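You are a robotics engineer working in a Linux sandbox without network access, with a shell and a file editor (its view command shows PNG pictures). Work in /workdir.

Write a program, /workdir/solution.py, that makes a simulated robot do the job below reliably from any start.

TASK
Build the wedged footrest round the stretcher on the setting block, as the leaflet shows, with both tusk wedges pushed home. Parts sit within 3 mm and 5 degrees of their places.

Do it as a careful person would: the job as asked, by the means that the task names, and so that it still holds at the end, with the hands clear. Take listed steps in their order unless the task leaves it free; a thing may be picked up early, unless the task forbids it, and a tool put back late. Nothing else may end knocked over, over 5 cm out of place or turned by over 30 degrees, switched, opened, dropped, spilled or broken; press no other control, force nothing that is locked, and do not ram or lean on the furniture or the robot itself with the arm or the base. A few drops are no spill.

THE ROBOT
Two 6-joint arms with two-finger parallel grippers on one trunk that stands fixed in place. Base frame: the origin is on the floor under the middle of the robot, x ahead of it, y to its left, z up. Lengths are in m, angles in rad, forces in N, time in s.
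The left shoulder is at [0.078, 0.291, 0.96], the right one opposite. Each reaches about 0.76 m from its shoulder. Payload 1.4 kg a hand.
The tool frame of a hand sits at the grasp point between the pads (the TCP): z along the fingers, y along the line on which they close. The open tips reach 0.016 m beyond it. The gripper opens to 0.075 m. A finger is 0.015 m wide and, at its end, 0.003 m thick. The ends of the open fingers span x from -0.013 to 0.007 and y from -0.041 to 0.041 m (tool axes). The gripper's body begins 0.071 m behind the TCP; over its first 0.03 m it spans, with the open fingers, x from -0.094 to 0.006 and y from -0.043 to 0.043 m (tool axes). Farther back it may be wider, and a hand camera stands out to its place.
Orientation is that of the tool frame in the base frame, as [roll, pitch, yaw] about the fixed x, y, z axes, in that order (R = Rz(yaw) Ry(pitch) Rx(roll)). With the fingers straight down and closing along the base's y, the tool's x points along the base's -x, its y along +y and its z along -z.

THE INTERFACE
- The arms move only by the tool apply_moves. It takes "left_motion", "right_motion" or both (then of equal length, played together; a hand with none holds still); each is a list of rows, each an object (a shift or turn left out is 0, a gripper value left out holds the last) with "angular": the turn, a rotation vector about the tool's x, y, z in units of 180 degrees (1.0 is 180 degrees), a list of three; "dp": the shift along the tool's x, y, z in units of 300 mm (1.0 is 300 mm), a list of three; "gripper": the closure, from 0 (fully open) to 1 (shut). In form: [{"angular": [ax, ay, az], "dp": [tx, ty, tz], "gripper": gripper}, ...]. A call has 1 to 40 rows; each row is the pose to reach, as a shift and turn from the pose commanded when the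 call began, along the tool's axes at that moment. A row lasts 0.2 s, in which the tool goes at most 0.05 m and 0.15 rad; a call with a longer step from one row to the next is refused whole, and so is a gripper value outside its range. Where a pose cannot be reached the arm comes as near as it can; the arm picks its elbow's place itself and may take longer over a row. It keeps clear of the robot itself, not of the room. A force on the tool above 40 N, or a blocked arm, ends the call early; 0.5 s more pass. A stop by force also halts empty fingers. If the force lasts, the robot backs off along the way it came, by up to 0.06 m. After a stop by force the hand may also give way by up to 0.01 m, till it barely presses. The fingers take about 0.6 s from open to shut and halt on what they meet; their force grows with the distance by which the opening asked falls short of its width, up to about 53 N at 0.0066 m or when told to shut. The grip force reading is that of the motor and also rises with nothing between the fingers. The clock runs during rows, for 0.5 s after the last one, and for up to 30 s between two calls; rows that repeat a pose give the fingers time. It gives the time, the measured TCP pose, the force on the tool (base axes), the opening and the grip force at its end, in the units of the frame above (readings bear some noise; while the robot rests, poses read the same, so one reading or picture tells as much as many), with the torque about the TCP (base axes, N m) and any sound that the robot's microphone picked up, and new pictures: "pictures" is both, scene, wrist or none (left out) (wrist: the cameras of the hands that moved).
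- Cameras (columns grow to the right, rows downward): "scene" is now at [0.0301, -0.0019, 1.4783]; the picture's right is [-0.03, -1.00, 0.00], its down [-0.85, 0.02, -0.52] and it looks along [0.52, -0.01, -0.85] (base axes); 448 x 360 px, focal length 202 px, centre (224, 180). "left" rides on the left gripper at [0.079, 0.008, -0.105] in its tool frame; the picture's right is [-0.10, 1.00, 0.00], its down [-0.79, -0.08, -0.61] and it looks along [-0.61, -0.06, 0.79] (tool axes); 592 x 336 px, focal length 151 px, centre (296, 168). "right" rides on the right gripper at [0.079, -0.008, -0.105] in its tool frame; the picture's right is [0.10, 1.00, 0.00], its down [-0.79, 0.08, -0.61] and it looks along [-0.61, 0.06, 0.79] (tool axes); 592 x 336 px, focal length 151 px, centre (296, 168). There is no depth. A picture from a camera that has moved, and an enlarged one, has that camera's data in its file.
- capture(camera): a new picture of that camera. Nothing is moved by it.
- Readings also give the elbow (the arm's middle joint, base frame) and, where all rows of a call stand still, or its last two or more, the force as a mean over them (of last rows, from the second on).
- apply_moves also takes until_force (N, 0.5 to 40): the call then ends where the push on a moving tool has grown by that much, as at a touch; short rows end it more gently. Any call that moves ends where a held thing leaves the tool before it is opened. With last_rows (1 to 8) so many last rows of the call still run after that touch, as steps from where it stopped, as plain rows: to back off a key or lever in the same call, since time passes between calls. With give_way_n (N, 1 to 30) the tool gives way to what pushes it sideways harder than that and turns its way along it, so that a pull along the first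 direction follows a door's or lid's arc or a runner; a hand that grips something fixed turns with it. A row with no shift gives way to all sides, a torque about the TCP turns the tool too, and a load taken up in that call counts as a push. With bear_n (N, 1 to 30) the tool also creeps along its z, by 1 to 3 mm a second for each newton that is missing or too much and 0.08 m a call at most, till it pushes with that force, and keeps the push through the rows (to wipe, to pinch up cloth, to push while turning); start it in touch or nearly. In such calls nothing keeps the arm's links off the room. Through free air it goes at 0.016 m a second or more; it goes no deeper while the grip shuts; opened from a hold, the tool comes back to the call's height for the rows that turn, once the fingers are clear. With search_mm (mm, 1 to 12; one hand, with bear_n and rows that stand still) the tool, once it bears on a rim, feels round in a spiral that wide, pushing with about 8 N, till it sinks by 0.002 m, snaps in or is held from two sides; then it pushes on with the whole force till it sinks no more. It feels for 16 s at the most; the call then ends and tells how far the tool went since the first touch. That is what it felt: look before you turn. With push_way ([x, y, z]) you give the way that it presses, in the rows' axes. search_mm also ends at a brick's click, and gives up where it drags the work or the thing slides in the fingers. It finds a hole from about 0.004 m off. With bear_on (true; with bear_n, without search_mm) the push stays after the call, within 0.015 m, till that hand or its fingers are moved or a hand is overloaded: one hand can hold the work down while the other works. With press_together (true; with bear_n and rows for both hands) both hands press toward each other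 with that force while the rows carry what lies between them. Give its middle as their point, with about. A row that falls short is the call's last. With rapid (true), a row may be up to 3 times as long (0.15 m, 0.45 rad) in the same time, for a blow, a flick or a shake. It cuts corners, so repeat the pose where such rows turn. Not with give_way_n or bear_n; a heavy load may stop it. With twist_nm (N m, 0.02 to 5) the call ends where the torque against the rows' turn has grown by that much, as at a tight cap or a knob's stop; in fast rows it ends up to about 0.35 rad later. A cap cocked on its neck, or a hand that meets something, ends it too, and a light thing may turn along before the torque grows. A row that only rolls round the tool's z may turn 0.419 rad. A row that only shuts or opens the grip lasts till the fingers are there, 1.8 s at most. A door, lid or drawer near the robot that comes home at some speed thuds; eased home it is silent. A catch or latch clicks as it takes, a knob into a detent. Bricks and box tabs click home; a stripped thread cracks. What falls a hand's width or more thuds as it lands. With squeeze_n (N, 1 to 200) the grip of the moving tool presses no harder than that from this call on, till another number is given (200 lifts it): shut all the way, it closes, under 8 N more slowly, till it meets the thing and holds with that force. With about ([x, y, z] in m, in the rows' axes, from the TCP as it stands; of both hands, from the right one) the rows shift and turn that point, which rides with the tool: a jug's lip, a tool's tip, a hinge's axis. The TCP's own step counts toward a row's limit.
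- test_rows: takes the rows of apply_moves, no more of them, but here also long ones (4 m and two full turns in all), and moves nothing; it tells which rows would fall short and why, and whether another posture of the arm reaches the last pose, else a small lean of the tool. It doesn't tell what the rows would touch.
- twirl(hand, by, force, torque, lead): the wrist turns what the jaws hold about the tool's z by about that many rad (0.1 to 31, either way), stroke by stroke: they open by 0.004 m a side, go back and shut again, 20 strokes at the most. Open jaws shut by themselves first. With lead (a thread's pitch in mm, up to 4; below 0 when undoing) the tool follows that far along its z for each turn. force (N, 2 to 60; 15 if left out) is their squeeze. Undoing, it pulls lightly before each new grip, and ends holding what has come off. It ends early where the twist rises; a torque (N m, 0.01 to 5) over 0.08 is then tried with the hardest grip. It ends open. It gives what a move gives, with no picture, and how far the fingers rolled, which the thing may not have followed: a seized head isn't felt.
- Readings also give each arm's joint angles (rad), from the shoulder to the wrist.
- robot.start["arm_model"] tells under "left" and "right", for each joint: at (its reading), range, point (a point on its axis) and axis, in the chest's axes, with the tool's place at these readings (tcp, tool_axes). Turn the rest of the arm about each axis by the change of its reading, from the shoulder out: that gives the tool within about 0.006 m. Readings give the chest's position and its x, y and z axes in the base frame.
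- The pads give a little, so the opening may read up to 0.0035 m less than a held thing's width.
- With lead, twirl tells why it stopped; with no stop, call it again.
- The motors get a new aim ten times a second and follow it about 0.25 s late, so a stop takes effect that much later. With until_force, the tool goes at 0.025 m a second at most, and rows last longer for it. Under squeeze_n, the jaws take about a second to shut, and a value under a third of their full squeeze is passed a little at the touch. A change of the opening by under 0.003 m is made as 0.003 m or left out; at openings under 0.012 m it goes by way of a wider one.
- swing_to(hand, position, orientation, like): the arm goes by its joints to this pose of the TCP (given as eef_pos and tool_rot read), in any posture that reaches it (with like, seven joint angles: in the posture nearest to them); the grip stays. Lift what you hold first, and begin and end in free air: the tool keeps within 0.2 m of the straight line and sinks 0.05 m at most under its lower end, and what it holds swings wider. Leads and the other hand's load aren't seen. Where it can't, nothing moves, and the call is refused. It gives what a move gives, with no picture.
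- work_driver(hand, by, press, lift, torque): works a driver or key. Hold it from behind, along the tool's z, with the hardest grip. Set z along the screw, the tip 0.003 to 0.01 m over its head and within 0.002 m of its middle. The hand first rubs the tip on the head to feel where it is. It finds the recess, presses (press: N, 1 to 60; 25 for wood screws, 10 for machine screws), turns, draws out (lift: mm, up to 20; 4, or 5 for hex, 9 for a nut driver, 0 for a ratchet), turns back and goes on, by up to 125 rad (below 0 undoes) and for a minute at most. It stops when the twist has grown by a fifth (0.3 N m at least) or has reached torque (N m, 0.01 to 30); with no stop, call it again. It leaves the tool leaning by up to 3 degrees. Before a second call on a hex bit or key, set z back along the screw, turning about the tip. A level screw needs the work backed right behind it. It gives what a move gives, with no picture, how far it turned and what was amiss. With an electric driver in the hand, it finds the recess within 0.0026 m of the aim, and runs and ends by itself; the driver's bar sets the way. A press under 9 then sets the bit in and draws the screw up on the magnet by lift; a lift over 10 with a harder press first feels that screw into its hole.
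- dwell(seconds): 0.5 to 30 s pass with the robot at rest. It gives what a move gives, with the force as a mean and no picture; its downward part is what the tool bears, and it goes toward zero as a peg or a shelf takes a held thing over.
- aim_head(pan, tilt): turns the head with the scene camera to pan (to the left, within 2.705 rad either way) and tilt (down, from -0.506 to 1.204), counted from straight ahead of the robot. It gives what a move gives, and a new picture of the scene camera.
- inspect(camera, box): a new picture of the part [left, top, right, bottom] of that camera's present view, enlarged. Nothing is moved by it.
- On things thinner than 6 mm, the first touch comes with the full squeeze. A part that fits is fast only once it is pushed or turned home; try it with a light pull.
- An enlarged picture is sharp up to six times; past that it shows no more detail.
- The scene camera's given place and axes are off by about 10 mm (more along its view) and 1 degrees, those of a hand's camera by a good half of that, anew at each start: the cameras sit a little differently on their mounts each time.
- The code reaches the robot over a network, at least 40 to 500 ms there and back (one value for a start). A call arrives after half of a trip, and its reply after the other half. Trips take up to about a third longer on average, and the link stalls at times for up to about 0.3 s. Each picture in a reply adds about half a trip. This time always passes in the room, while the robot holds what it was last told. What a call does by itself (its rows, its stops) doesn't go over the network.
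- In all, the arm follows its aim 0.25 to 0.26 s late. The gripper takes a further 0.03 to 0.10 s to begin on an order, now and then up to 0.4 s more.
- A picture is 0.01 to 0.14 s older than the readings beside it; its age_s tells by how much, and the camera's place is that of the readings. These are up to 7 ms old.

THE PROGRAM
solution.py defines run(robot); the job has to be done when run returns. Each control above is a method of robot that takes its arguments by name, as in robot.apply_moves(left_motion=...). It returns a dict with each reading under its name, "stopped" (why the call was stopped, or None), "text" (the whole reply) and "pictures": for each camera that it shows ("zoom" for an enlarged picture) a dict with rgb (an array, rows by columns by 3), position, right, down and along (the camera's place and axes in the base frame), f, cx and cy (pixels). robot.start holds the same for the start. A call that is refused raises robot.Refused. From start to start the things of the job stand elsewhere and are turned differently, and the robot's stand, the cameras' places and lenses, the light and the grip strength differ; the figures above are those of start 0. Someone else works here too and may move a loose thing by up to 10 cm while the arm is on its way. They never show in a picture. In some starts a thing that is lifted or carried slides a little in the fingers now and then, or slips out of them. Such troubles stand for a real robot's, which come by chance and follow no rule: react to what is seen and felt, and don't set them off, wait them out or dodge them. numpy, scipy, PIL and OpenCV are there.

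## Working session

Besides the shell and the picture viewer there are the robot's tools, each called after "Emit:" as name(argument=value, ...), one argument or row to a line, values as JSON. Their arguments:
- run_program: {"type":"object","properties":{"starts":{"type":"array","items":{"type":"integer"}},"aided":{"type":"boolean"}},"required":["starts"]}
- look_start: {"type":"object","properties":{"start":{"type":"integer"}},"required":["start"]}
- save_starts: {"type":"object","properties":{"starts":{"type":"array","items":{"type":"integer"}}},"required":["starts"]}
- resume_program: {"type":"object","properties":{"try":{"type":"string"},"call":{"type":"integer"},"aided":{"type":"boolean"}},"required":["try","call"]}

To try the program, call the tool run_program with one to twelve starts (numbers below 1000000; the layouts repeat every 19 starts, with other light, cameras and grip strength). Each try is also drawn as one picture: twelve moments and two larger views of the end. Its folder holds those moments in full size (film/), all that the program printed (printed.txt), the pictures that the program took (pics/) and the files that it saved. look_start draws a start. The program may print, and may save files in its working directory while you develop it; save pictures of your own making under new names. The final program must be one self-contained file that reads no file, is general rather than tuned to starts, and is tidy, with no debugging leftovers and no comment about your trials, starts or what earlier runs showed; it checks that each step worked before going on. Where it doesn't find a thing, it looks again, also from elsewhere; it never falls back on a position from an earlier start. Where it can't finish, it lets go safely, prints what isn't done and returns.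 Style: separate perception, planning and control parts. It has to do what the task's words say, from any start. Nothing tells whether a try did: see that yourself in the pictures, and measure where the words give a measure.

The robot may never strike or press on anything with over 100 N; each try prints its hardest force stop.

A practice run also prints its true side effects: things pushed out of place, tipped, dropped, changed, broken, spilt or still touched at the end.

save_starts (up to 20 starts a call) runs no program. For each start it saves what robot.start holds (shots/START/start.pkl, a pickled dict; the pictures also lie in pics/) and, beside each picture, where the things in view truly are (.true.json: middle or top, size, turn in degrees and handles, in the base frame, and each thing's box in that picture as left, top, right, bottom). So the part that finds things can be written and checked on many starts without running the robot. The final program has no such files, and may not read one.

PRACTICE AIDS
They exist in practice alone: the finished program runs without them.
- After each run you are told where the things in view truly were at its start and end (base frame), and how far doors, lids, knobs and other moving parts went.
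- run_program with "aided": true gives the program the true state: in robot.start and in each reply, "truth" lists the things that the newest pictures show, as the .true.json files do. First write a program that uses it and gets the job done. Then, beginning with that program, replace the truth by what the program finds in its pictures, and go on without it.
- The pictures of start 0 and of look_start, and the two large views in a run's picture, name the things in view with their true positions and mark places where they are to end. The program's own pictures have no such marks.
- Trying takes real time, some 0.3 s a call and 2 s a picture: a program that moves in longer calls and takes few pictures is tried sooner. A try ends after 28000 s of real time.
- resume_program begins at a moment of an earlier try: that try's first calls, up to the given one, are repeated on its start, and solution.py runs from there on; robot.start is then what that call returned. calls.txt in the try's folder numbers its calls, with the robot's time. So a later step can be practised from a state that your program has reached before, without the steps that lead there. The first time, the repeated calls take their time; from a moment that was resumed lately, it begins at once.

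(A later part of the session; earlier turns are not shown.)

```bash
cd /workdir; cat src/r_skill.py
```

```text
# ======================================================================================
# Control: taking, carrying and seating parts
# ======================================================================================

class Skills:
    PECKS = np.array([(0, 0), (0, 0), (0, 0.9), (0, -0.9), (0.9, 0), (-0.9, 0), (0, 0), (1.2, 1.5), (-1.2, -1.5)]) * MM

    def __init__(self, rig, bench, eyes, planner):
        self.rig, self.bench, self.eyes, self.planner = rig, bench, eyes, planner

    def go(self, arm, tool, opening=None):
        route = self.planner.route(arm, tool, max(arm.opening, opening or 0))
        self.rig.travel({arm: route}, opening)

    def go_over(self, arm, tool, height, opening=None, top=TRAVEL_HEIGHT):
        """To the upper end of the way that leads down to the tool pose. The other hand makes room if it can."""
        other = self.rig.other(arm)
        if other.held is None:
            self.park(other)
        self.go(arm, self.planner.climb(arm, tool, [height * Z], top)[-1], opening)

    @staticmethod
    def resting_pose(arm):
        reading = pose((0.15, arm.sign * 0.55, 1.0), hand_turn(arm.sign * 60 * DEG, 0))
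        return arm.frames(arm.chain.solve(reading)[0])[6]

    def is_parked(self, arm):
        return np.linalg.norm(difference(self.resting_pose(arm), arm.hand.world)[:3]) < 0.05

    def park(self, arm):
        if not self.is_parked(arm):
            self.go(arm, self.resting_pose(arm))

    def orient(self, arm):
        """Learn roughly how the arm's readings are off, by looking straight down on the parts."""
        for across, yaw, tilt in ((0.28, -70, -15), (0.2, 0, 0)):
            self.go(arm, pose((0.33, arm.sign * across, 0.95), hand_turn(arm.sign * yaw * DEG, tilt * DEG)))
            self.eyes.look(arm, corners_of(*self.bench.parts))
        self.park(arm)

    def visit(self, arm, tool, task):
        """Do a task with the arm's camera at this lookout."""
        self.go(arm, tool, FULL_OPENING)
        self.eyes.look(arm, corners_of(*(part for part in self.bench.parts if part.world[2, 3] > 0)))
        result = task(arm)
        self.park(arm)
        return result

    def seek(self, part):
        """Find a part that may have been moved or may have fallen.

        The likeliest spot on the maps is looked at closely from two sides. If the part isn't there, a hand's camera
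        adds a map of what the scene camera doesn't see.
        """
        bench, eyes, table = self.bench, self.eyes, self.bench.table
        known = [thing for thing in bench.things() if not any(thing.rides_on(other) for other in bench.parts if other.doubted)]
        things, maps = known + bench.with_riders(part), [table]
        part.attach(None)
        hints = [(part.kind.proper, home.world) for home in bench.homes(part)]
        if part not in bench.missing():
            hints += [(part.kind, shifted(part.local, free_fall(apply(part.local, part.shape.skin), known)))]
        part.become(part.kind.proper)
        part.local = NOWHERE
        hidden = self.planner.lookouts(table.points(TABLE)[table.covered(bench.parts, TABLE)][::23], 4)
        for lookout in itertools.chain([None], hidden):
            if lookout:
                maps.append(self.visit(*lookout, eyes.map_table))
            if part.kind not in IN_HOLDER:
                find_parts(maps, [part], things)
            guesses = [(part.kind, part.local), *hints, *guesses_for(maps, part.kind, known)]
            if contest(maps[-1].tiles, part, guesses, things)[0] > 0:
                spot, middle, part.local = corners_of(part), part.local[:3, 3], NOWHERE
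                near = [guess for guess in guesses if np.linalg.norm(guess[1][:3, 3] - middle) < 50 * MM]

                def close_view(arm):
                    return eyes.kept(eyes.view_of(arm, spot, 15))

                views = [close_view(None), self.visit(*next(self.planner.lookouts(spot, 1)), close_view)]
                merit, share = contest(views, part, near, things)
                if merit > 40 and share > Eyes.SURE:
                    bench.enter(part)
                    return
            part.become(part.kind.proper)
            part.local = NOWHERE
        raise Trouble(f"a {part.name} is not to be seen")

    def see(self, arm, focus, close=(), **options):
        lost = self.eyes.look(arm, focus, close, **options)
        if lost is None:
            raise Trouble(f"the {arm.side} camera does not show what it should")
        for part in lost:
            part.doubted = True
        if lost:
            raise Trouble(f"the {lost[0].name} is not where it was")

    def follow(self, arm, corners):
        """Along the corners: slowly while near things, faster on the last stretch."""
        arm.lag = np.zeros(6)
        for corner in corners[:-1]:
            self.rig.move({arm: corner}, 6 * MM)
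        self.rig.move({arm: corners[-1]}, 20 * MM)

    def settle(self, arm, tool, tolerance, shake=1.0):
        """To the tool pose through free air, and again till the hand is on the upright line through it."""
        for attempt in range(5):
            self.rig.move({arm: tool}, 5 * MM, shake=shake)
            error = arm.hand.world[:3, 3] - tool[:3, 3]
            if arm.miss(tool) < tolerance and abs(error[2]) < 2.5 * MM:
                break
            if np.linalg.norm(error) > (12 if attempt else 25) * MM:
                raise Trouble(f"something is in the way of the {arm.side} hand")

    def grasp(self, move):
        """Find the part from above, go down to it and shut the fingers on it."""
        arm, part, kind = move.arm, move.part, move.part.kind
        base, planned = part.parent or part, part.world

        def tool(height=0):
            return shifted(part.world @ move.take, (height - 1.5 * MM * (kind is not kind.proper)) * Z)

        self.go_over(arm, tool(), 30 * MM, kind.opening)
        self.see(arm, corners_of(base, part), doubts={base: 3, part: 3})
        above = corners_of(part)[:, 2].max() - apply(tool(), 16 * MM * Z)[2]
        if np.abs(corners_of(part) - apply(planned, kind.shape.box_corners())).max() > 12 * MM:
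            raise Trouble(f"the {kind.name} has been moved")
        self.rig.move({arm: tool(above + 12 * MM)}, 15 * MM)
        self.see(arm, corners_of(base, part), [corners_of(part)] * (base is not part), doubts={base: 1, part: 1})
        self.settle(arm, tool(above + 6 * MM), 2 * MM, shake=0)
        self.rig.move({arm: tool()}, 5 * MM, shake=0.8)
        if arm.miss(tool()) > 1.5 * MM or abs(arm.hand.world[2, 3] - tool()[2, 3]) > 1.5 * MM:
            self.rig.move({arm: tool()}, 5 * MM, shake=0.8)
        if arm.hand.world[2, 3] > tool(4 * MM)[2, 3]:
            raise Trouble(f"the fingers do not get down to the {kind.name}")
        self.shut(arm, part, part.kind)

    def shut(self, arm, part, kind):
        """Shut the fingers on the part, which rides in the hand from then on, flat between the pads."""
        self.rig.set_opening([arm], 0)
        if not -4.5 * MM < arm.opening - kind.width < 2 * MM:
            raise Trouble(f"the fingers missed the {kind.name}")
        part.become(kind)
        arm.origin = Frame(part.local, parent=part.parent) if isinstance(part.parent, Part) else Frame(part.world)
        part.attach(arm.hand)
        across = part.local[:3, :3] @ kind.across
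        if kind is PEG:
            across = unit(Y - part.local[:3, 2] * part.local[1, 2])
        local = turned_about(part.local, np.zeros(3), np.cross(across, Y) * np.sign(across[1]))
        part.local, part.tumbled = shifted(local, -apply(local, kind.holds[0])[1] * Y), kind is not kind.proper
        arm.held = part

    def pick(self, move):
        arm, part = move.arm, move.part
        self.grasp(move)
        hanging = arm.hand.world[2, 3] - corners_of(part)[:, 2].min()
        top = max(TRAVEL_HEIGHT, TABLE + 0.095 + hanging)
        self.follow(arm, self.planner.climb(arm, arm.hand.world, move.way_out, top)[1:])
        self.see(arm, corners_of(part))

    def stand_up(self, move, meeting, grip):
        """Lift a fallen part and pass it to the other hand, which takes it the usual way and puts it down upright."""
        giver, taker, part = move.arm, self.rig.other(move.arm), move.part

        def tool(back):
            return part.world @ inverse(part.kind.axes) @ grip @ pose(-back * Z)

        self.pick(move)
        self.go(giver, meeting @ inverse(move.take) @ inverse(part.local))
        self.see(giver, corners_of(part))
        self.go(taker, tool(BACK_OFF), part.kind.proper.opening)
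        for back in (BACK_OFF, 35 * MM):
            self.settle(taker, tool(back), 2 * MM, shake=0)
            self.see(taker, corners_of(part), doubts={part: 2}, slack=2, scene=True)
        self.settle(taker, tool(25 * MM), 1.5 * MM)
        self.settle(taker, tool(0), 1.5 * MM)
        self.shut(taker, part, part.kind.proper)
        giver.held = None
        self.rig.set_opening([giver], giver.opening + 10 * MM)
        self.rig.move({giver: giver.hand.world @ pose(-BACK_OFF * Z)}, 8 * MM)
        self.park(giver)
        self.see(taker, corners_of(part), doubts={part: 2})
        self.deliver(self.planner.plan_return(taker))

    def release(self, arms, parent=None):
        """Stop pushing, then open the fingers a little."""
        opening = max(arm.opening for arm in arms) + 8 * MM
        for arm in arms:
            arm.held.attach(parent)
            arm.held, arm.lag = None, np.zeros(6)
        self.rig.move({arm: arm.hand.world for arm in arms}, 5 * MM, HELD)
        self.rig.set_opening(arms, opening)

    def withdraw(self, arm):
        self.follow(arm, self.planner.climb(arm, arm.hand.world, [30 * MM * Z])[1:])

    def stand(self, arm, place, anchor=None):
        """Bring the held part down on the table at the place, which may be given in an anchor's axes."""
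        part = arm.held
        near = [part, anchor] if anchor else [part]

        def tool(height=0):
            return shifted((anchor.world @ place if anchor else place) @ inverse(part.local), height * Z)

        self.go_over(arm, tool(), 30 * MM, top=tool(0.09)[2, 3])
        self.see(arm, corners_of(*near))
        self.rig.move({arm: tool(16 * MM)}, 10 * MM)
        self.see(arm, corners_of(*near), scene=bool(anchor))
        self.settle(arm, tool(5 * MM), 1.2 * MM)
        for _ in range(4):
            self.rig.move({arm: tool(-2 * MM)}, 3 * MM, shake=0.8)
            if arm.hand.world[2, 3] < tool(1 * MM)[2, 3]:
                break

    def leave_on_table(self, arm):
        part = arm.held
        self.release([arm])
        part.local = upright((*part.local[:2, 3], part.kind.lies_at), yaw_of(part.local))
        self.withdraw(arm)

    def deliver(self, move):
        if move.base:
            self.insert(move)
        else:
            self.stand(move.arm, move.goal)
            self.leave_on_table(move.arm)
            self.see(move.arm, corners_of(move.part), doubts={move.part: 3})

    def retire(self, arm):
        """Whatever went before: leave the arm parked, with nothing in its hand."""
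        part = arm.held
        if part:
            self.rig.set_opening([arm], 0)
        if part and arm.opening < part.kind.width - 4.5 * MM:
            part.attach(None)
            arm.held, part.doubted = None, True
        elif part and self.bench.is_engaged(part):
            self.release([arm], self.bench.stretcher)
        elif part and corners_of(part)[:, 2].min() < TABLE + 7 * MM:
            self.leave_on_table(arm)
        elif not part and arm.opening > 3 * MM and not self.is_parked(arm):
            self.rig.set_opening([arm], min(arm.opening + 6 * MM, FULL_OPENING))
        if arm.held or arm.hand.world[2, 3] < TRAVEL_HEIGHT - 10 * MM:
            self.withdraw(arm)
        if arm.held:
            self.deliver(self.planner.plan_return(arm))
        self.park(arm)

    def give_up(self, arm):
        """Leave the hand empty and clear. If all else fails, set what it holds on whatever is right below."""
        try:
            self.retire(arm)
        except Trouble:
            with contextlib.suppress(Trouble):
                if arm.held:
                    points = np.vstack([apply(thing.world, thing.shape.skin) for thing in (arm.held, *arm.grip_parts())])
                    below = [thing for thing in self.bench.things() if not thing.rides_on(arm.hand)]
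                    self.rig.move({arm: shifted(arm.hand.world, free_fall(points, below))}, 4 * MM)
            with contextlib.suppress(Trouble):
                if arm.held:
                    arm.held.doubted = True
                    self.release([arm])
                self.withdraw(arm)
                self.park(arm)

    def leg_tool(self, arm, seat, out):
        """The tool pose with the held leg so far out from its seat."""
        return self.bench.stretcher.world @ shifted(seat, np.sign(seat[0, 3]) * out * X) @ inverse(arm.held.local)

    def leg_error(self, arm, seat):
        """How far the held leg is from its seat: outward, across and upward."""
        error = apply(inverse(self.bench.stretcher.world), arm.held.world[:3, 3]) - seat[:3, 3]
        return error * (np.sign(seat[0, 3]), 1, 1)

    def slide(self, tools, squeeze=0, free=LEVEL):
        """Move legs that stand on the table, bearing on it lightly and toward the stretcher's middle."""
        middle = self.bench.stretcher.world[:3, 3]
        forces = {arm: -0.7 * Z + squeeze * unit((middle - arm.held.world[:3, 3]) * (1, 1, 0)) for arm in tools}
        for arm, tool in tools.items():
            if arm.hand.world[2, 3] > tool[2, 3] + 1 * MM:
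                arm.lag[2] = max(arm.lag[2] - 1.5 * MM, -8 * MM)
        self.rig.move(tools, 3 * MM, free, forces, shake=1)

    def thread_leg(self, arm, seat):
        """Stand the held leg before the tenon and slide it over the tenon's end."""
        stretcher, leg = self.bench.stretcher, arm.held
        if leg is self.bench.occupant((LEG, np.sign(seat[0, 3]), 0)):
            if self.leg_error(arm, seat)[0] < 47 * MM:
                return
        else:
            self.stand(arm, shifted(seat, np.sign(seat[0, 3]) * LEG_RUN * X), stretcher)
        for _ in range(5):
            self.slide({arm: self.leg_tool(arm, seat, 56 * MM)})
            self.see(arm, corners_of(leg, stretcher), slack=1.5, scene=True)
            for _ in range(5):
                _, across, up = self.leg_error(arm, seat)
                if abs(across) < 0.7 * MM and up < 1 * MM:
                    break
                self.slide({arm: self.leg_tool(arm, seat, 55 * MM)})
            if self.leg_error(arm, seat)[2] > 2.5 * MM:
                raise Trouble("something is under a leg")
            for out in (50, 45, 40):
                self.slide({arm: self.leg_tool(arm, seat, out * MM)})
            self.see(arm, corners_of(leg, stretcher), doubts={stretcher: 4}, slack=1.5, scene=True)
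            if self.leg_error(arm, seat)[0] < 47 * MM:
                return
            arm.lag[:2] = 0
        raise Trouble("a leg does not go on its tenon")

    def close_legs(self, seats):
        """Both hands slide their legs up to the shoulders and leave the stretcher in the middle of its block."""
        stretcher, block = self.bench.stretcher, self.bench.block.world
        legs, ends = [arm.held for arm in seats], np.sign([seat[0, 3] for seat in seats.values()])
        axis, astray = block[:3, 0], np.zeros(2)

        def tools(out):
            drift = apply(inverse(block), stretcher.world[:3, 3])[0]
            return {arm: shifted(self.leg_tool(arm, seat, out), -(drift + offset) * axis)
                    for (arm, seat), offset in zip(seats.items(), astray)}

        def measure():
            places = self.eyes.along_block(legs)
            astray[:] = places - [apply(inverse(block), leg.world[:3, 3])[0] for leg in legs]
            return places * ends - abs(place_of(LEG, 1)[0, 3])

        for out in np.array([28, 16, 7]) * MM:
            if any(self.leg_error(arm, seat)[0] > out for arm, seat in seats.items()):
                self.slide(tools(out))
        for arm in seats:
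            self.see(arm, corners_of(arm.held, stretcher), doubts={stretcher: 4}, slack=1.5, scene=True)
        measure()
        self.slide(tools(3 * MM))
        for attempt in range(6):
            for _ in range(2):
                self.slide(tools(0), 2 + 0.5 * attempt)
                common = np.mean([arm.lag[:3] @ axis for arm in seats])
                for arm in seats:
                    arm.lag[:3] += (common - arm.lag[:3] @ axis) * axis
            outs = measure()
            if outs.sum() < 1.5 * MM and np.ptp(outs) < 1.8 * MM:
                break
        for arm in seats:
            self.see(arm, corners_of(arm.held, stretcher), doubts={stretcher: 4}, slack=2, scene=True)
        self.release(list(seats), stretcher)
        for arm in seats:
            self.withdraw(arm)
            self.see(arm, corners_of(*legs), doubts={leg: 3 for leg in legs}, scene=True)

    def sink(self, arm, tool, gate, beside, look):
        """Lower the held part through the opening at the gate's height. If it lands on the rim, try anew."""
        for attempt, offset in enumerate(self.PECKS + beside):
            self.settle(arm, tool(gate + 4 * MM, beside), 0.9 * MM)
            if attempt % 2 == 0:
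                look()
            if arm.miss(tool(gate + 4 * MM, offset)) > 0.9 * MM:
                self.settle(arm, tool(gate + 4 * MM, offset), 0.9 * MM)
            for depth, shake in ((8, 1), (12, 1.6)):
                self.rig.move({arm: tool(gate - depth * MM, offset)}, 2.5 * MM, 0.5 * LEVEL, shake=shake)
                if arm.hand.world[2, 3] < tool(gate - 4.5 * MM)[2, 3]:
                    return
        raise Trouble(f"the {arm.held.name} does not go into its seat")

    def drive(self, arm, seat, tool, look):
        """Bear down on the part in the seat, harder and harder, till it is home."""
        for force in (2.5, 3.7, 5, 6.5, 8.5, 11) if seat[0] is WEDGE else (3, 7, 12):
            self.rig.move({arm: tool(0)}, 6 * MM, 0.5 * LEVEL, {arm: -force * Z}, shake=0.6)
            look(slack=1.5)
            if self.bench.height_in(seat) < 0.7 * MM:
                break

    def recentre(self, arm):
        """If the footrest has crept along its block, draw it back by the held part, which sits in it."""
        stretcher, axis = self.bench.stretcher, self.bench.block.world[:3, 0]
        astray = self.eyes.along_block([stretcher])[0]
        way = -np.sign(astray)
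        tool = shifted(arm.hand.world, -astray * axis)
        for force in np.arange(1, 7, 0.3) if abs(astray) > 1.4 * MM else ():
            self.rig.move({arm: tool}, 5 * MM, HELD, {arm: way * force * axis}, shake=0.8)
            if way * self.eyes.along_block([stretcher])[0] > -0.7 * MM:
                break

    def insert(self, move):
        """Lower the held part into its seat, let go of it and see that it is down.

        A rail first straddles the legs beside their notches, which sets it right lengthwise.
        """
        arm, part, kind, base, place = move.arm, move.part, move.part.kind, move.base, move.place
        pivot = place[:3, 3] + (move.gates[0] + kind.shape.low[2]) * Z
        lean = move.lean @ base.world[:3, :3]

        def tool(height, offset=(0, 0)):
            raised = turned_about(shifted(place, np.r_[offset, height]), pivot, lean)
            entry = self.bench.entry(move.seat, height) if move.seat else np.zeros(6)
            return base.world @ stepped(raised, entry) @ inverse(part.local)

        def look(**options):
            site = apply(base.world @ place, kind.shape.box_corners())
            close = [np.vstack([site, corners_of(part)])] * (kind in (WEDGE, PEG))
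            self.see(arm, corners_of(part, *self.bench.with_riders(base)), close, **{"scene": True, **options})

        self.go_over(arm, shifted(tool(move.drop), move.aside), move.gates[0] - move.drop + 14 * MM)
        look(scene=False)
        self.rig.move({arm: shifted(tool(move.gates[0] + 12 * MM), move.aside)}, 6 * MM)
        for gate in move.gates:
            self.sink(arm, tool, gate, (0, 0 if gate == move.gates[-1] else -4 * MM), look)
        self.rig.move({arm: tool(move.drop or -4 * MM)}, 4 * MM, 0.5 * LEVEL, shake=1)
        if kind is WEDGE and move.seat and not move.drop:
            self.drive(arm, move.seat, tool, look)
        if kind in (RAIL, TREAD) and move.seat[2] < 0:
            self.recentre(arm)
        self.release([arm], base)
        part.local = place
        self.withdraw(arm)
        look(doubts={part: 3, base: 2})

    def press(self, seat, arm, stance):
        """Push down with the shut fingertips on the part in the seat. The stance is the tool's pose on it."""
        part = self.bench.occupant(seat)

        def tool(height):
            return shifted(part.world @ stance, height * Z)

        def look(**options):
            self.see(arm, corners_of(part, *self.bench.fitted(LEG)), [corners_of(part)], doubts={part: 2}, **options)

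        self.go_over(arm, tool(0), 30 * MM, 0)
        look()
        self.settle(arm, tool(22 * MM), 2 * MM, shake=0)
        look(scene=True)
        if self.bench.height_in(seat) > 1 * MM:
            self.settle(arm, tool(5 * MM), 1.2 * MM)
            self.rig.move({arm: tool(-5 * MM)}, 3 * MM, 0.5 * LEVEL, shake=1)
            self.drive(arm, seat, tool, look)
            self.rig.move({arm: tool(0)}, 8 * MM, HELD)
        self.withdraw(arm)
        look(scene=True)
```

```bash
cd /workdir; cat src/s_job.py; cat dev/inj.py dev/x6.py dev/t39.py dev/sm.sh dev/build.py
```

```text
# ======================================================================================
# Planning: the steps of the leaflet
# ======================================================================================

class Job:
    TRIES = 4

    def __init__(self, robot):
        self.rig, self.bench = Rig(robot), Bench()
        self.eyes, self.planner = Eyes(self.rig, self.bench), Planner(self.rig, self.bench)
        self.skills = Skills(self.rig, self.bench, self.eyes, self.planner)

    def prepare(self):
        bench = self.bench
        for arm in self.rig.arms:
            self.eyes.calibrate(arm)
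        self.rig.travel({arm: [arm.angles_for(self.skills.resting_pose(arm))[0]] for arm in self.rig.arms})
        self.eyes.aim_head()
        bench.table = self.eyes.map_table()
        bench.leaflets = bench.table.find_leaflets()
        find_parts([bench.table], bench.missing(), bench.things())
        if bench.stretcher in bench.missing():
            raise Trouble("the stretcher is not to be seen")
        bench.table = self.eyes.level_head(bench.table)
        if bench.stretcher.world[0, 1] < 0:
            bench.stretcher.local = bench.stretcher.local @ STRETCHER.symmetries[1]
        bench.block.attach(None)
        for arm in self.rig.arms:
            self.skills.orient(arm)
        self.put_in_order(bench.missing())

    def put_in_order(self, lost):
        """Seek the parts that are not where they were thought to be, and put right those that have tumbled."""
        bench, holder_place = self.bench, self.bench.holder.world
        for part in bench.parts:
            part.doubted = (part.doubted or part in lost) and part is not bench.stretcher
        for part in bench.parts:
            if part.doubted:
                self.skills.seek(part)
        if bench.holder_home is None or not bench.holder.is_near(holder_place, 12 * MM):
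            bench.holder_home = bench.holder.world
        bench.table.mark_bare(bench.parts)
        for part in sorted((part for part in bench.parts if part.tumbled), key=lambda part: -part.world[2, 3]):
            self.tidy(part)

    def take_stock(self):
        """With both hands out of the way, see where everything is now."""
        bench = self.bench
        for arm in self.rig.arms:
            self.skills.give_up(arm)
        bench.table = self.eyes.map_table()
        loose = [part for part in bench.parts if part.parent is None and not part.doubted]
        self.put_in_order(self.eyes.review(bench.table, loose))

    def tidy(self, part):
        """Bring a tumbled part back into the holder or on the table, the right way up."""
        self.uncover(part)
        if part.kind is part.kind.proper:
            if self.shift(part, lambda: True):
                return
        else:
            plan = self.planner.plan_righting(part)
            if plan:
                self.skills.stand_up(*plan)
                return
        raise Trouble(f"the fallen {part.name} can't be picked up")

    def shift(self, part, good):
        """Put a part down elsewhere, so that good() holds. Tells whether there was such a spot."""
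        move = self.planner.plan_shift(part, good)
        if move:
            self.skills.pick(move)
            self.skills.deliver(move)
        return move is not None

    def uncover(self, part):
        """If a neighbour keeps the fingers from the part, put that neighbour elsewhere."""
        bench, planner, skin = self.bench, self.planner, apply(part.world, part.shape.skin)
        neighbours = [other for other in bench.parts if other.parent is None and other not in (part, bench.stretcher)]
        for other in sorted(neighbours, key=lambda other: gaps(skin, [other], 0.2).min())[:3]:
            if planner.can_take(part):
                break
            if planner.can_take(part, [thing for thing in bench.things() if not thing.rides_on(other)]):
                self.shift(other, lambda: planner.stays_handy(other) and planner.can_take(part))

    def clear_site(self):
        bench, planner = self.bench, self.planner
        for part in (*bench.loose(RAIL), *bench.loose(TREAD), bench.holder):
            if planner.in_the_way(part) or not planner.stays_handy(part):
                self.uncover(part)
                if not self.shift(part, lambda: planner.stays_handy(part)) and planner.in_the_way(part):
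                    if not self.shift(part, lambda: True):
                        raise Trouble(f"the {part.name} can't be got out of the way")

    def choose(self, seat):
        """The handiest move of a loose part to this seat. If there is none that is handy, a part is first laid better."""
        bench, planner, kind = self.bench, self.planner, seat[0]
        others = [other for other in SEATS if other[0] is kind and other != seat]
        parts = [part for part in bench.loose(kind) if part not in map(bench.occupant, others)]
        later = [other for other in others if not bench.occupant(other)]
        moves = sorted(filter(None, (planner.plan_fitting(part, seat) for part in parts)), key=lambda move: move.cost)
        handy = [move for move in moves if not move.is_awkward()]
        if handy:
            return next((move for move in handy
                         if planner.can_serve([part for part in parts if part is not move.part], later)), handy[0])
        for part in parts:
            self.uncover(part)
            suits = functools.partial(planner.is_handy, part, seat)
            if suits() or self.shift(part, suits) or (part.parent and not moves and self.shift(part.parent, suits)):
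                moves = list(filter(None, [planner.plan_fitting(part, seat)]))
                break
        if not moves:
            raise Trouble(f"there is no way to bring a {kind.name} to its place")
        return moves[0]

    def fit_legs(self):
        self.clear_site()
        places = {}
        for arm in self.rig.arms:
            seat = (LEG, -arm.sign, 0)
            leg = self.bench.occupant(seat)
            move = self.planner.plan_fitting(leg, seat) if leg else self.choose(seat)
            if move is None:
                raise Trouble("the fingers do not get at a leg")
            places[arm] = move.place
            if leg:
                self.skills.grasp(move)
            else:
                self.skills.pick(move)
            self.skills.thread_leg(arm, move.place)
        self.skills.close_legs(places)

    def fit(self, seat, afresh):
        """Fill the seat. A part that sits there badly is pressed down or, to begin afresh, taken out and put in again."""
        bench, part = self.bench, self.bench.occupant(seat)
        if seat[0] is LEG:
            self.fit_legs()
            return
        move = self.choose(seat) if part is None else afresh and self.planner.plan_fitting(part, seat)
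        if move:
            self.skills.pick(move)
            self.skills.insert(move)
        if not bench.is_done(seat) or (seat[0] is WEDGE and bench.height_in(seat) > 1.2 * MM):
            self.skills.press(seat, *self.planner.plan_press(seat))

    def build(self):
        self.prepare()
        self.carry_on()

    def carry_on(self):
        failures, troubled = dict.fromkeys(SEATS, 0), False
        while self.bench.open_seats() and max(failures.values()) < self.TRIES:
            seat = self.bench.open_seats()[0]
            self.planner.caution = 1.0 if failures[seat] < 2 else 0.6
            try:
                if troubled:
                    self.take_stock()
                troubled = False
                self.fit(seat, failures[seat] % 2 == 1)
                if not self.bench.is_done(seat):
                    raise Trouble(f"a {seat[0].name} does not sit in its place")
            except Trouble as trouble:
                print("Trouble:", trouble)
                failures[seat], troubled = failures[seat] + 1, True

    def finish(self):
        for arm in self.rig.arms:
            self.skills.give_up(arm)
        left = [seat[0].name for seat in self.bench.open_seats()]
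        print("Not done. Parts not in their places: " + ", ".join(left) if left else "The footrest is built.")


def run(robot):
    job = Job(robot)
    try:
        job.build()
    except Trouble as trouble:
        print("Trouble:", trouble)
    finally:
        job.finish()

_G['drop']=None
_play=Rig.play
def _play2(self,commands,opening=None,**o):
    arm=next(iter(commands)); d=_G['drop']
    if d and arm.held and opening is None and len(commands)==1:
        way=list(commands[arm]); k=d(arm,way)
        if k is not None:
            _G['drop']=None; print(f'[{_n()}] INJECT drop',arm.held.name,'row',k,'of',len(way),np.round(arm.held.world[:3,3]*1e3))
            way=(way+[way[-1]]*3)[:k+3][-40:]; steps=inverse(arm.command)@np.array(way); g=float(np.clip(1-(arm.opening+0.005)/FULL_OPENING,0,1))
            rows=[{"dp":(s[:3,3]/0.3).tolist(),"angular":(rotation_vector(s[:3,:3])/np.pi).tolist(),**({'gripper':g} if i>=k else {})} for i,s in enumerate(steps)]
            self.call('apply_moves',**{arm.side+'_motion':rows}); arm.command=way[-1]
            _play(self,{arm:[arm.command]*2},0)
            raise Trouble('injected: the held thing left the tool')
    return _play(self,commands,opening,**o)
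Rig.play=_play2
def _dropper(mode,rng):
    """lift: at a height over the start; carry: in the travel; hover: over the seat"""
    h=rng.uniform(0.035,0.08); st={}
    def d(arm,way):
        z0=st.setdefault('z',arm.command[2,3]); W=np.array(way)[:,:3,3]; lateral=np.linalg.norm(W[-1,:2]-arm.command[:2,3])
        if mode=='lift': return int(np.argmax(W[:,2]>z0+h)) if W[:,2].max()>z0+h else (0 if lateral>0.04 and arm.command[2,3]>z0+0.03 else None)
        if lateral>0.04 and arm.command[2,3]>z0+0.03:
            st['far']=True
            return int(rng.integers(1,min(len(way),36))) if mode=='carry' else None
        return len(way)-1 if st.get('far') else None
    return d
def _exp(self):
    b,P,S=self.bench,self.planner,self.skills; rng=np.random.default_rng(int(abs(self.rig.robot.start['left_eef_pos'][0])*1e4))
    for kind in (WEDGE,PEG,RAIL,LEG):
        for mode in ('lift','carry'):
            c=[p for p in b.loose(kind) if p.world[2,3]>0]
            moves=[m for m in (P.plan_fitting(p,s) for p in c for s in SEATS if s[0] is kind) if m]
            if not moves: continue
            m=min(moves,key=lambda m:m.cost); _G['drop']=_dropper(mode,rng)
            try:
                S.pick(m); S.go_over(m.arm,m.goal@m.grip,0.09,top=0.96)
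            except Trouble as t: print('Trouble',t)
            _G['drop']=None
            if m.arm.held and m.arm.opening<0.004: m.part.attach(None); m.part.local=NOWHERE; m.arm.held=None
            try: S.retire(m.arm)
            except Trouble as t: print('Trouble',t)
    self.eyes.map_table(); _dump(self)
    print([(t['name'],t['centre'],t['yaw'],t['tilt']) for t in self.rig.call('capture',camera='scene')['truth'] if t['name'] in KINDS])
Job.carry_on=_exp
exec(open('/workdir/dev/t17.py').read().split("if __name__")[0])
_G['quiet']=True
for s in map(int,sys.argv[1:]):
    rng=np.random.default_rng(s); out=[]
    for proper in (LEG,RAIL,PEG,WEDGE):
      for kind in proper.fallen:
        J=make(s%19); b=J.bench; p=b.loose(proper)[rng.integers(2)]; p.attach(None); c=p.world[:2,3].copy(); p.become(kind); p.tumbled=True
        for k in range(500):
            p.local=upright((*(c+rng.normal(0,0.04,2)),kind.lies_at),rng.uniform(0,7))
            if gaps(apply(p.world,p.shape.skin),[t for t in b.things() if t is not p]).min()>0.002 and p.local[0,3]>0.23: break
        t0=time.time(); ok=J.planner.can_take(p); r=J.planner.plan_righting(p); d=''
        if r:
            m,T,g=r; B=T@inverse(m.take)@inverse(kind.axes)@g; t=p.world@m.take
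            d=f"{m.arm.side} tilt {np.arctan2(-t[2,0],-t[2,2])/DEG:.0f} zA {np.round(T[:3,2],1)} zB {np.round(B[:3,2],1)} at {np.round(T[:3,3],2)} grip {np.round(g[:3,3]*1e3)}"
        print(s,p.name,proper.fallen.index(kind),np.round(p.world[:2,3],2),ok,bool(r),d,f'{time.time()-t0:.0f}s')
for d in runs/$1_start*; do echo "$d: $(grep -c FITTED $d/dbg.txt) fitted, $(tail -n1 $d/dbg.txt)"; grep -E 'Trouble|Error|LOST|Not done|>> (shift|press)' $d/dbg.txt | cut -c1-200; done
import sys,os
src=''.join(open(f'/workdir/src/{f}.py').read() for f in open('/workdir/dev/order.txt').read().split() if os.path.exists(f'/workdir/src/{f}.py'))
if 'final' not in sys.argv:
    src+=open('/workdir/dev/rec.py').read()+f"\nAIDED_SURVEY={'aided' in sys.argv}; SHOW_MOVES={'moves' in sys.argv}\n"+open('/workdir/dev/dbg.py').read()
    for a in sys.argv[1:]:
        if a.endswith('.py'): src+=open(a).read()
open('/workdir/solution.py','w').write(src); compile(src,'s','exec'); print(len(src.splitlines()),'lines')
```

```bash
cd /workdir; cat dev/dbg.py dev/rec.py dev/ld.py dev/t17.py; sed -n 286,302p src/d_fit.py
```

```text
import sys as _sys, traceback as _tb
_G={}
def _overlay(fit,view):
    im=view.rgb[...,::-1].copy()
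    for e in fit.edges:
        if e.view is view and hasattr(e,'found'):
            for p,ww in zip(e.pixels,e.misses(1.2)[1]):
                cv2.circle(im,(int(p[0]*16),int(p[1]*16)),14,(0,200,0) if ww>0.45 else (255,0,255),-1,cv2.LINE_AA,4)
    return im
def _six(d): return np.round(np.r_[d[:3]*1e3,d[3:]/DEG],1)
def _wrap(cls,name,before=None,after=None):
    f=getattr(cls,name)
    def g(self,*a,**k):
        c=before(self,*a,**k) if before else None
        r=f(self,*a,**k)
        if after: after(self,r,c,*a,**k)
        return r
    setattr(cls,name,g)
def _n(): return len(_G['rec'].log)-1
def _save(fit,tag=''):
    ims=[_overlay(fit,v) for v in fit.views]; h=max(i.shape[0] for i in ims)
    cv2.imwrite(f'ov_{_n():04d}{tag}.jpg',np.hstack([np.pad(i,((0,h-i.shape[0]),(0,0),(0,0))) for i in ims]),[cv2.IMWRITE_JPEG_QUALITY,85])
def _after_look(self,lost,t0,arm,*a,**k):
    fit=self.last
    _save(fit)
    _G.setdefault('looks',[]).append(dict(n=_n(),arm=arm.side,hand=arm.hand.local,mount=arm.camera.local,opening=arm.opening,head=stepped(self.head.local,fit.unknowns[self.head]@fit.state[fit.part_of(self.head)]) if self.head in fit.unknowns else None,
        cams=['scene' if v.camera is self.head else 'hand' for v in fit.views],screens=[[f.world for f in a.all_parts()] for a in self.rig.arms],
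        parts=[(p.name,p.world,'hand' if p.parent is arm.hand else 'other' if p.parent is not None and not isinstance(p.parent,Part) else p.parent and p.parent.name) for p in self.bench.parts]))
    sup=' '.join(f'{p.name[:3]}:{fit.support(p)[0]:.2f}/{fit.support(p)[1]}' for p in fit.things if fit.support(p)[1])
    mv=' '.join(f'{f.name[:3]}{_six(difference(f.local,fit.starts[f]))}' for f in fit.unknowns if f.name and np.abs(_six(difference(f.local,fit.starts[f]))).max()>1.2)
    print(f'[{_n()}] look {arm.side[0]} hand{_six(difference(arm.hand.local,fit.starts[arm.hand]))} {sup} | {mv} {'LOST '+str([p.name for p in lost]) if lost else ''} ({_time.time()-t0:.1f}s)')
_wrap(Eyes,'look',lambda *a,**k:_time.time(),_after_look)
def _after_move(self,r,c,tools,*a,**k):
    if _G.get('moves'): print(f'[{_n()}]   move',*[f'{arm.side[0]} err{_six(difference(arm.hand.world,t))} lag{_six(arm.lag)}' for arm,t in tools.items()])
_wrap(Rig,'move',None,_after_move)
_wrap(Rig,'set_opening',None,lambda s,r,c,arms,o:print(f'[{_n()}] opening',o,[a.opening for a in arms]))
_wrap(Eyes,'calibrate',None,lambda s,r,c,arm:print('mount',arm.side,_six(difference(arm.camera.local,arm.given_mount))))
def _after_plan(self,m,t0,*a,**k):
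    part=m.part
    if _G.get('quiet') or not m: return
    t=m and m.part.world@m.grip; g=m and m.goal@m.grip
    print(f'[{_n()}] plan',part.name,np.round(part.world[:3,3]*1e3),m and (m.arm.side,np.round(m.grip[:3,3]*1e3),'tilt',round(np.arctan2(-t[2,0],-t[2,2])/DEG),'yaw',round(yaw_of(t@pose(turn=POINTING_DOWN))/DEG),round(yaw_of(g@pose(turn=POINTING_DOWN))/DEG),'lean',round(np.linalg.norm(m.lean)/DEG),len(m.way_out),'drop',round(m.drop*1e3)),f'({_time.time()-t0:.1f}s)')
_wrap(Job,'choose',lambda *a,**k:_time.time(),_after_plan)
def _after_along(self,r,c,parts): _save(self.last); print(f'[{_n()}] along',np.round(r*1e3,1),'est',[round(apply(inverse(self.bench.block.world),p.world[:3,3])[0]*1e3,1) for p in parts],[round(self.last.support(p)[0],2) for p in parts],_truth('leg board'))
_wrap(Eyes,'along_block',None,_after_along)
def _truth(name):
    for l in _G['rec'].log[::-1]:
        if l['r'].get('pictures') and 'truth' in l['r']: return [[round(c*1e3) for c in t['centre']]+[t['yaw'],t['tilt']] for t in l['r']['truth'] if t['name']==name]
def _say(cls,name): _wrap(cls,name,lambda s,*a,**k:print(f'[{_n()}] >>',name,*[getattr(x,'side',None) or getattr(x,'name',None) or (round(x*1e3) if isinstance(x,float) else '') for x in a]))
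for _f in 'seek stand_up stand thread_leg close_legs sink press retire deliver drive recentre'.split(): _say(Skills,_f)
_wrap(Eyes,'map_table',None,lambda s,T,c,arm=None:(print(f'[{_n()}] map',arm and arm.side),cv2.imwrite(f'map_{_n():04d}.jpg',np.hstack([np.clip(T.colours(TABLE)[...,::-1],0,255),np.repeat(255*(T.wood(TABLE)*T.top)[...,None],3,2)])[::-1,::-1].astype(np.uint8))))
_wrap(Job,'put_in_order',None,lambda s,*a:print(f'[{_n()}] found',' '.join(f'{p.name[0]}({p.world[0,3]*1e3:.0f},{p.world[1,3]*1e3:.0f},{yaw_of(p.world)/DEG:.0f})' for p in s.bench.parts if p.parent is None)))
_contest=contest
def contest(views,part,guesses,things):
    t0=_time.time(); r=_contest(views,part,guesses,things); w=part.world@inverse(part.kind.axes)
    print(f'[{_n()}] contest',part.name,len(guesses),np.round(r,2),'kind',([part.kind.proper]+part.kind.proper.fallen).index(part.kind),np.round(w[:3,3]*1e3),'tilt',round(np.arccos(np.clip(w[2,2],-1,1))/DEG),f'({_time.time()-t0:.0f}s)')
    if len(views)==2 and r[0]>0: _save(Fit(views,[part],{part:any_way(part,0.1)},things,3).refine((3,)),'c')
    return r
_wrap(Skills,'seek',None,lambda s,r,c,p:print('   sought',p.name,'tumbled',p.tumbled,p.parent and p.parent.name,_truth([n for n,k in KINDS.items() if k is p.kind.proper][0])))
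_say(Job,'take_stock'); _say(Job,'shift')
_wrap(Planner,'plan_press',None,lambda s,r,c,*a:print('   press with',r[0].side,'tilt',round(np.arctan2(-r[1][2,0],-r[1][2,2])/DEG)))
def _after_fit(self,r,c,seat,afresh):
    kind,end,side=seat
    p=min(self.bench.fitted(kind),key=lambda p:self.bench.misfit(p,place_of(kind,end,side))[0]); d,a=self.bench.misfit(p,place_of(kind,end,side))
    print(f'[{_n()}] FITTED',kind.name,end,side,np.round((p.local[:3,3]-place_of(kind,end,side)[:3,3])*1e3,1),round(a/DEG,1),f'{_time.time()-_G["t0"]:.0f}s',_truth('tusk wedge') if kind is WEDGE else '')
_wrap(Job,'fit',None,_after_fit)
def _dump(job,*a,**k):
    b=job.bench; fr=[*b.parts,*[a.hand for a in job.rig.arms]]
    _G.setdefault('states',[]).append(dict(n=_n(),parts=[(p.local,None if p.parent is None else fr.index(p.parent)) for p in b.parts],block=b.block.local,home=b.holder_home,bare=b.table.bare.astype(np.float16),
        leaflets=[(l.local,l.shape.skin) for l in b.leaflets],head=job.eyes.head.local,
        arms=[dict(state=a.state,covariance=a.covariance,reading=a.reading,opening=a.opening,mount=a.camera.local,rest=a.rest,rest_place=a.rest_place) for a in job.rig.arms]))
    _pickle.dump(_G['states'],open('states.pkl','wb'))
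_wrap(Job,'fit',_dump); _wrap(Job,'take_stock',_dump)
KINDS={'leg board':LEG,'tenoned stretcher':STRETCHER,'notched rail':RAIL,'tread board':TREAD,'peg holder':HOLDER,'tusk wedge':WEDGE,'walnut peg':PEG}
_run=run
def run(robot):
    _sys.stdout=open('dbg.txt','w',buffering=1); _G['rec']=R=Rec(robot); _G['moves']=SHOW_MOVES; t=_G['t0']=_time.time()
    try: _run(R)
    except Exception: print(_tb.format_exc())
    finally:
        R.save(); _pickle.dump(_G.get('snaps',[]),open('snaps.pkl','wb')); _pickle.dump(_G.get('looks',[]),open('looks.pkl','wb')); print('END',_n(),round(_time.time()-t))
def _snap(self,arm,focus,close=(),doubts=None,**k):
    b=self.bench; fr=[*b.parts,*[a.hand for a in self.rig.arms]]
    _G.setdefault('snaps',[]).append(dict(n=_n(),arm=arm.side,focus=focus,close=close,doubts={b.parts.index(p):v for p,v in (doubts or {}).items()},k=k,head=self.head.local,
        parts=[(p.local,None if p.parent is None else fr.index(p.parent)) for p in b.parts],
        arms=[dict(state=a.state,covariance=a.covariance,reading=a.reading,opening=a.opening,mount=a.camera.local,rest=a.rest,rest_place=a.rest_place,held=a.held and b.parts.index(a.held)) for a in self.rig.arms]))
_wrap(Eyes,'look',_snap)


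import pickle as _pickle, time as _time, zlib as _zlib
np.set_printoptions(precision=4, suppress=True, linewidth=170)
class Rec:
    """dev only: records every call"""
    def __init__(s, robot):
        s.r=robot; s.start=robot.start; s.Refused=robot.Refused; s.log=[]; s.tag={}; s.note('start',{},robot.start)
    def note(s,name,kw,r):
        d={k:v for k,v in r.items() if k!='pictures'}
        d['pictures']={c:{k:(cv2.imencode('.png',np.ascontiguousarray(v[...,:3]))[1] if k=='rgb' else v) for k,v in p.items()} for c,p in (r.get('pictures') or {}).items()}
        s.log.append(dict(name=name,kw=kw,r=d,tag=dict(getattr(s,'tag',{}))))
    def __getattr__(s,name):
        f=getattr(s.r,name)
        def call(**kw):
            r=f(**kw); s.note(name,kw,r); return r
        return call
    def save(s): _pickle.dump(s.log,open('log.pkl','wb'))
exec(open('/workdir/dev/t17.py').read().split("if __name__")[0])
def loadlog(run):
    L=pickle.load(open(f'/workdir/runs/{run}/log.pkl','rb')); return L
def dec(p): return dict(p,rgb=cv2.imdecode(p['rgb'],1))
def load(run,n):
    L=loadlog(run); st=dict(L[0]['r']); st['pictures']={k:dec(p) for k,p in st['pictures'].items()}
    _G['rec']=F=Fake(st); J=Job(F); b=J.bench
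    S=[s for s in pickle.load(open(f'/workdir/runs/{run}/states.pkl','rb')) if s['n']<=n][-1]
    fr=[*b.parts,*[a.hand for a in J.rig.arms]]
    for p,(l,i) in zip(b.parts,S['parts']): p.local,p.parent=l,None if i is None else fr[i]
    b.block.parent=None; b.block.local,b.holder_home=S['block'],S['home']; b.table=FakeTable(S['block']); b.table.bare=S['bare'].astype(float)
    b.leaflets=[Frame(l,Shape(grain=100).add_solid(k/MM),name='leaflet') for l,k in S['leaflets']]; J.eyes.head.local=S['head']
    for a,d in zip(J.rig.arms,S['arms']):
        a.state,a.covariance,a.opening,a.rest,a.rest_place=d['state'],d['covariance'],d['opening'],d['rest'],d['rest_place']; a.camera.local=d['mount']; a.sense(d['reading']); a.command=a.reading
    def put(m): print('   SHIFT',m.part.name,m.arm.side,'lean',round(np.linalg.norm(difference(m.take,m.grip)[3:])/DEG),np.round(m.way_out[-1]*1e3),_six(difference(m.goal,m.part.world))[[0,1,5]]); m.part.local,m.part.parent=m.place,m.base
    J.skills.pick=lambda m:None; J.skills.deliver=put; J.L=L
    return J
def relook(run,n,snap=None):
    """replay the look that ended at call n"""
    J=load(run,max(n,pickle.load(open(f'/workdir/runs/{run}/states.pkl','rb'))[0]['n'])); b=J.bench; fr=[*b.parts,*[a.hand for a in J.rig.arms]]
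    S=snap or [s for s in pickle.load(open(f'/workdir/runs/{run}/snaps.pkl','rb')) if s['n']<n][-1]
    for p,(l,i) in zip(b.parts,S['parts']): p.local,p.parent=l,None if i is None else fr[i]
    J.eyes.head.local=S['head']
    for a,d in zip(J.rig.arms,S['arms']):
        a.state,a.covariance,a.opening,a.rest,a.rest_place=d['state'],d['covariance'],d['opening'],d['rest'],d['rest_place']; a.camera.local=d['mount']; a.sense(d['reading']); a.held=None if d['held'] is None else b.parts[d['held']]
    it=iter(J.L[S['n']+1:]); J.eyes.samples['scene']=dec(J.L[6]['r']['pictures']['scene']) if 'scene' in J.L[6]['r']['pictures'] else J.eyes.samples['scene']
    J.eyes.enlarge=lambda *a:dec(next(it)['r']['pictures']['zoom'])
    arm=J.rig.arms[S['arm']=='right']
    J.go=lambda:J.eyes.look(arm,S['focus'],S['close'],{b.parts[i]:v for i,v in S['doubts'].items()},**S['k'])
    return J
import json,pickle,time,sys
exec(open('/workdir/solution.py').read())
def layout(s):
    t=json.load(open(f'/workdir/shots/{s}/pics/000_scene.true.json'))['things']
    for h in ('left','right'):
        for x in json.load(open(f'/workdir/shots/{s}/pics/000_{h}.true.json'))['things']:
            if not any(x['centre']==y['centre'] for y in t): t.append(x)
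    return t
class Fake:
    def __init__(s,st): s.start=st; s.log=[0]
class FakeTable(TableMap):
    def __init__(s,st):
        P=s.points(0)-st[:3,3]; ok=(P[...,0]>-0.27)&(P[...,0]<0.3)&(P[...,1]>-0.52)&(P[...,1]<0.47)
        s.bare=cv2.distanceTransform(ok.astype(np.uint8),cv2.DIST_L2,3)*s.CELL
def make(s):
    _G['rec']=F=Fake(pickle.load(open(f'/workdir/shots/{s}/start.pkl','rb'))); J=Job(F); b=J.bench; T=layout(s); used=[]
    P=lambda t:upright(t['centre'],t['yaw']*DEG)
    for p in b.parts:
        if p.parent is None:
            c=[t for t in T if KINDS.get(t['name']) is p.kind and t not in used]
            if c: p.local=P(c[0]); used.append(c[0])
            else:
                a,c=[P(t) for t in T if t['name']=='tusk wedge']; p.local=upright(np.r_[(a[:2,3]+c[:2,3])/2-0.0028*a[:2,0],0.749],yaw_of(a))
    b.block.attach(None); st=b.stretcher.world; b.table=FakeTable(st)
    b.leaflets=[Frame(upright((st[0,3]+0.16,st[1,3],0.74),0),Shape(grain=100).add_solid([(x,y,z) for x,z in ((0,0),(95,275),(200,275),(200,0)) for y in (-250,250)]))]
    b.leaflets=[]
    if s<10:
        L=pickle.load(open(f'/workdir/runs/014_start{s+19}/log.pkl','rb')); D=lambda p:dict(p,rgb=cv2.imdecode(p['rgb'],1)); w=D(L[6]['r']['pictures']['scene']); h=Frame(camera_pose(w))
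        b.table=TableMap(View(w,h),[View(D(l['r']['pictures']['zoom']),h) for l in L[7:15]]); b.leaflets=b.table.find_leaflets(); b.table.mark_bare(b.parts)
    def put(m): print('   SHIFT',m.part.name,m.arm.side,'lean',round(np.linalg.norm(difference(m.take,m.grip)[3:])/DEG),np.round(m.way_out[-1]*1e3),_six(difference(m.goal,m.part.world))[[0,1,5]]); m.part.local,m.part.parent=m.place,m.base
    def pick(m): J.m=m
    J.skills.pick=pick; J.skills.deliver=put; b.holder_home=b.holder.world
    return J
if __name__=='__main__':
  _G['quiet']=True
  for s in map(int,sys.argv[1:]):
    J=make(s%19); b=J.bench; st=b.stretcher
    if s>18:
        rng=np.random.default_rng(s)
        for a in J.rig.arms: a.state=a.state+0.8*rng.standard_normal(17)*Arm.STATE_SPREAD
    t0=time.time(); out=[]
    try:
        J.clear_site(); t1=time.time()-t0
        for seat in [SEATS[1],SEATS[0]]+SEATS[2:]:
            m=J.choose(seat); t=m.part.world@m.grip; m.part.parent,m.part.local=st,m.place
            out.append(f"{seat[0].name[0]}{m.arm.side[0].upper()}{np.arctan2(-t[2,0],-t[2,2])/DEG:.0f}"+(f'/L{np.linalg.norm(m.lean)/DEG:.0f}' if m.lean.any() else '')+(f'/T{np.linalg.norm(difference(m.take,m.grip)[3:])/DEG:.0f}' if np.abs(m.take-m.grip).max()>0.01 else '')+('*' if len(m.way_out)>1 else '')+(f'/D{m.drop*1e3:.0f}' if m.drop else '')+(f'@{(m.grip@pose(PAD*Z))[0,3]*1e3:.0f},{(m.grip@pose(PAD*Z))[2,3]*1e3:.0f}' if seat[0] is WEDGE else ''))
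    except Trouble as e: out.append(str(e))
    print('layout',s,' '.join(out),f'{t1:.0f}s {time.time()-t0:.0f}s')
        active = np.concatenate([indices[self.part_of(frame)] for frame in frames])
        unknowns = {frame: self.unknowns[frame] for frame in frames}
        things = [thing for thing in self.things if any(thing.rides_on(frame) != view.camera.rides_on(frame)
                                                        for frame in frames for view in self.views)]
        if not self.gather(self.pitch * 1.5, things):
            return self
        wander = np.median(np.concatenate([np.linalg.norm(edges.jacobian(unknowns), axis=(1, 2))
                                           for edges in self.edges]))
        scatter = 1.2 * np.eye(len(active))
        for reach in (reach for reach in self.REACHES if reach < 1.3 * wander):
            thinning = max(1, sum(len(edges.samples) for edges in self.edges) // 350)
            steps = random.standard_normal((count, len(active))) @ scatter.T
            steps[0] = 0
            scores = np.vstack([edges.scores(unknowns, steps, reach, thinning) for edges in self.edges])
            score = scores.mean(axis=0) - 0.004 * ((self.state[active] + steps) ** 2).sum(axis=1)
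            best = steps[np.argsort(-score)[:count // 50]]
            scatter = np.linalg.cholesky(1.5 * np.atleast_2d(np.cov(best.T)) + 0.02 * scatter @ scatter.T)
```

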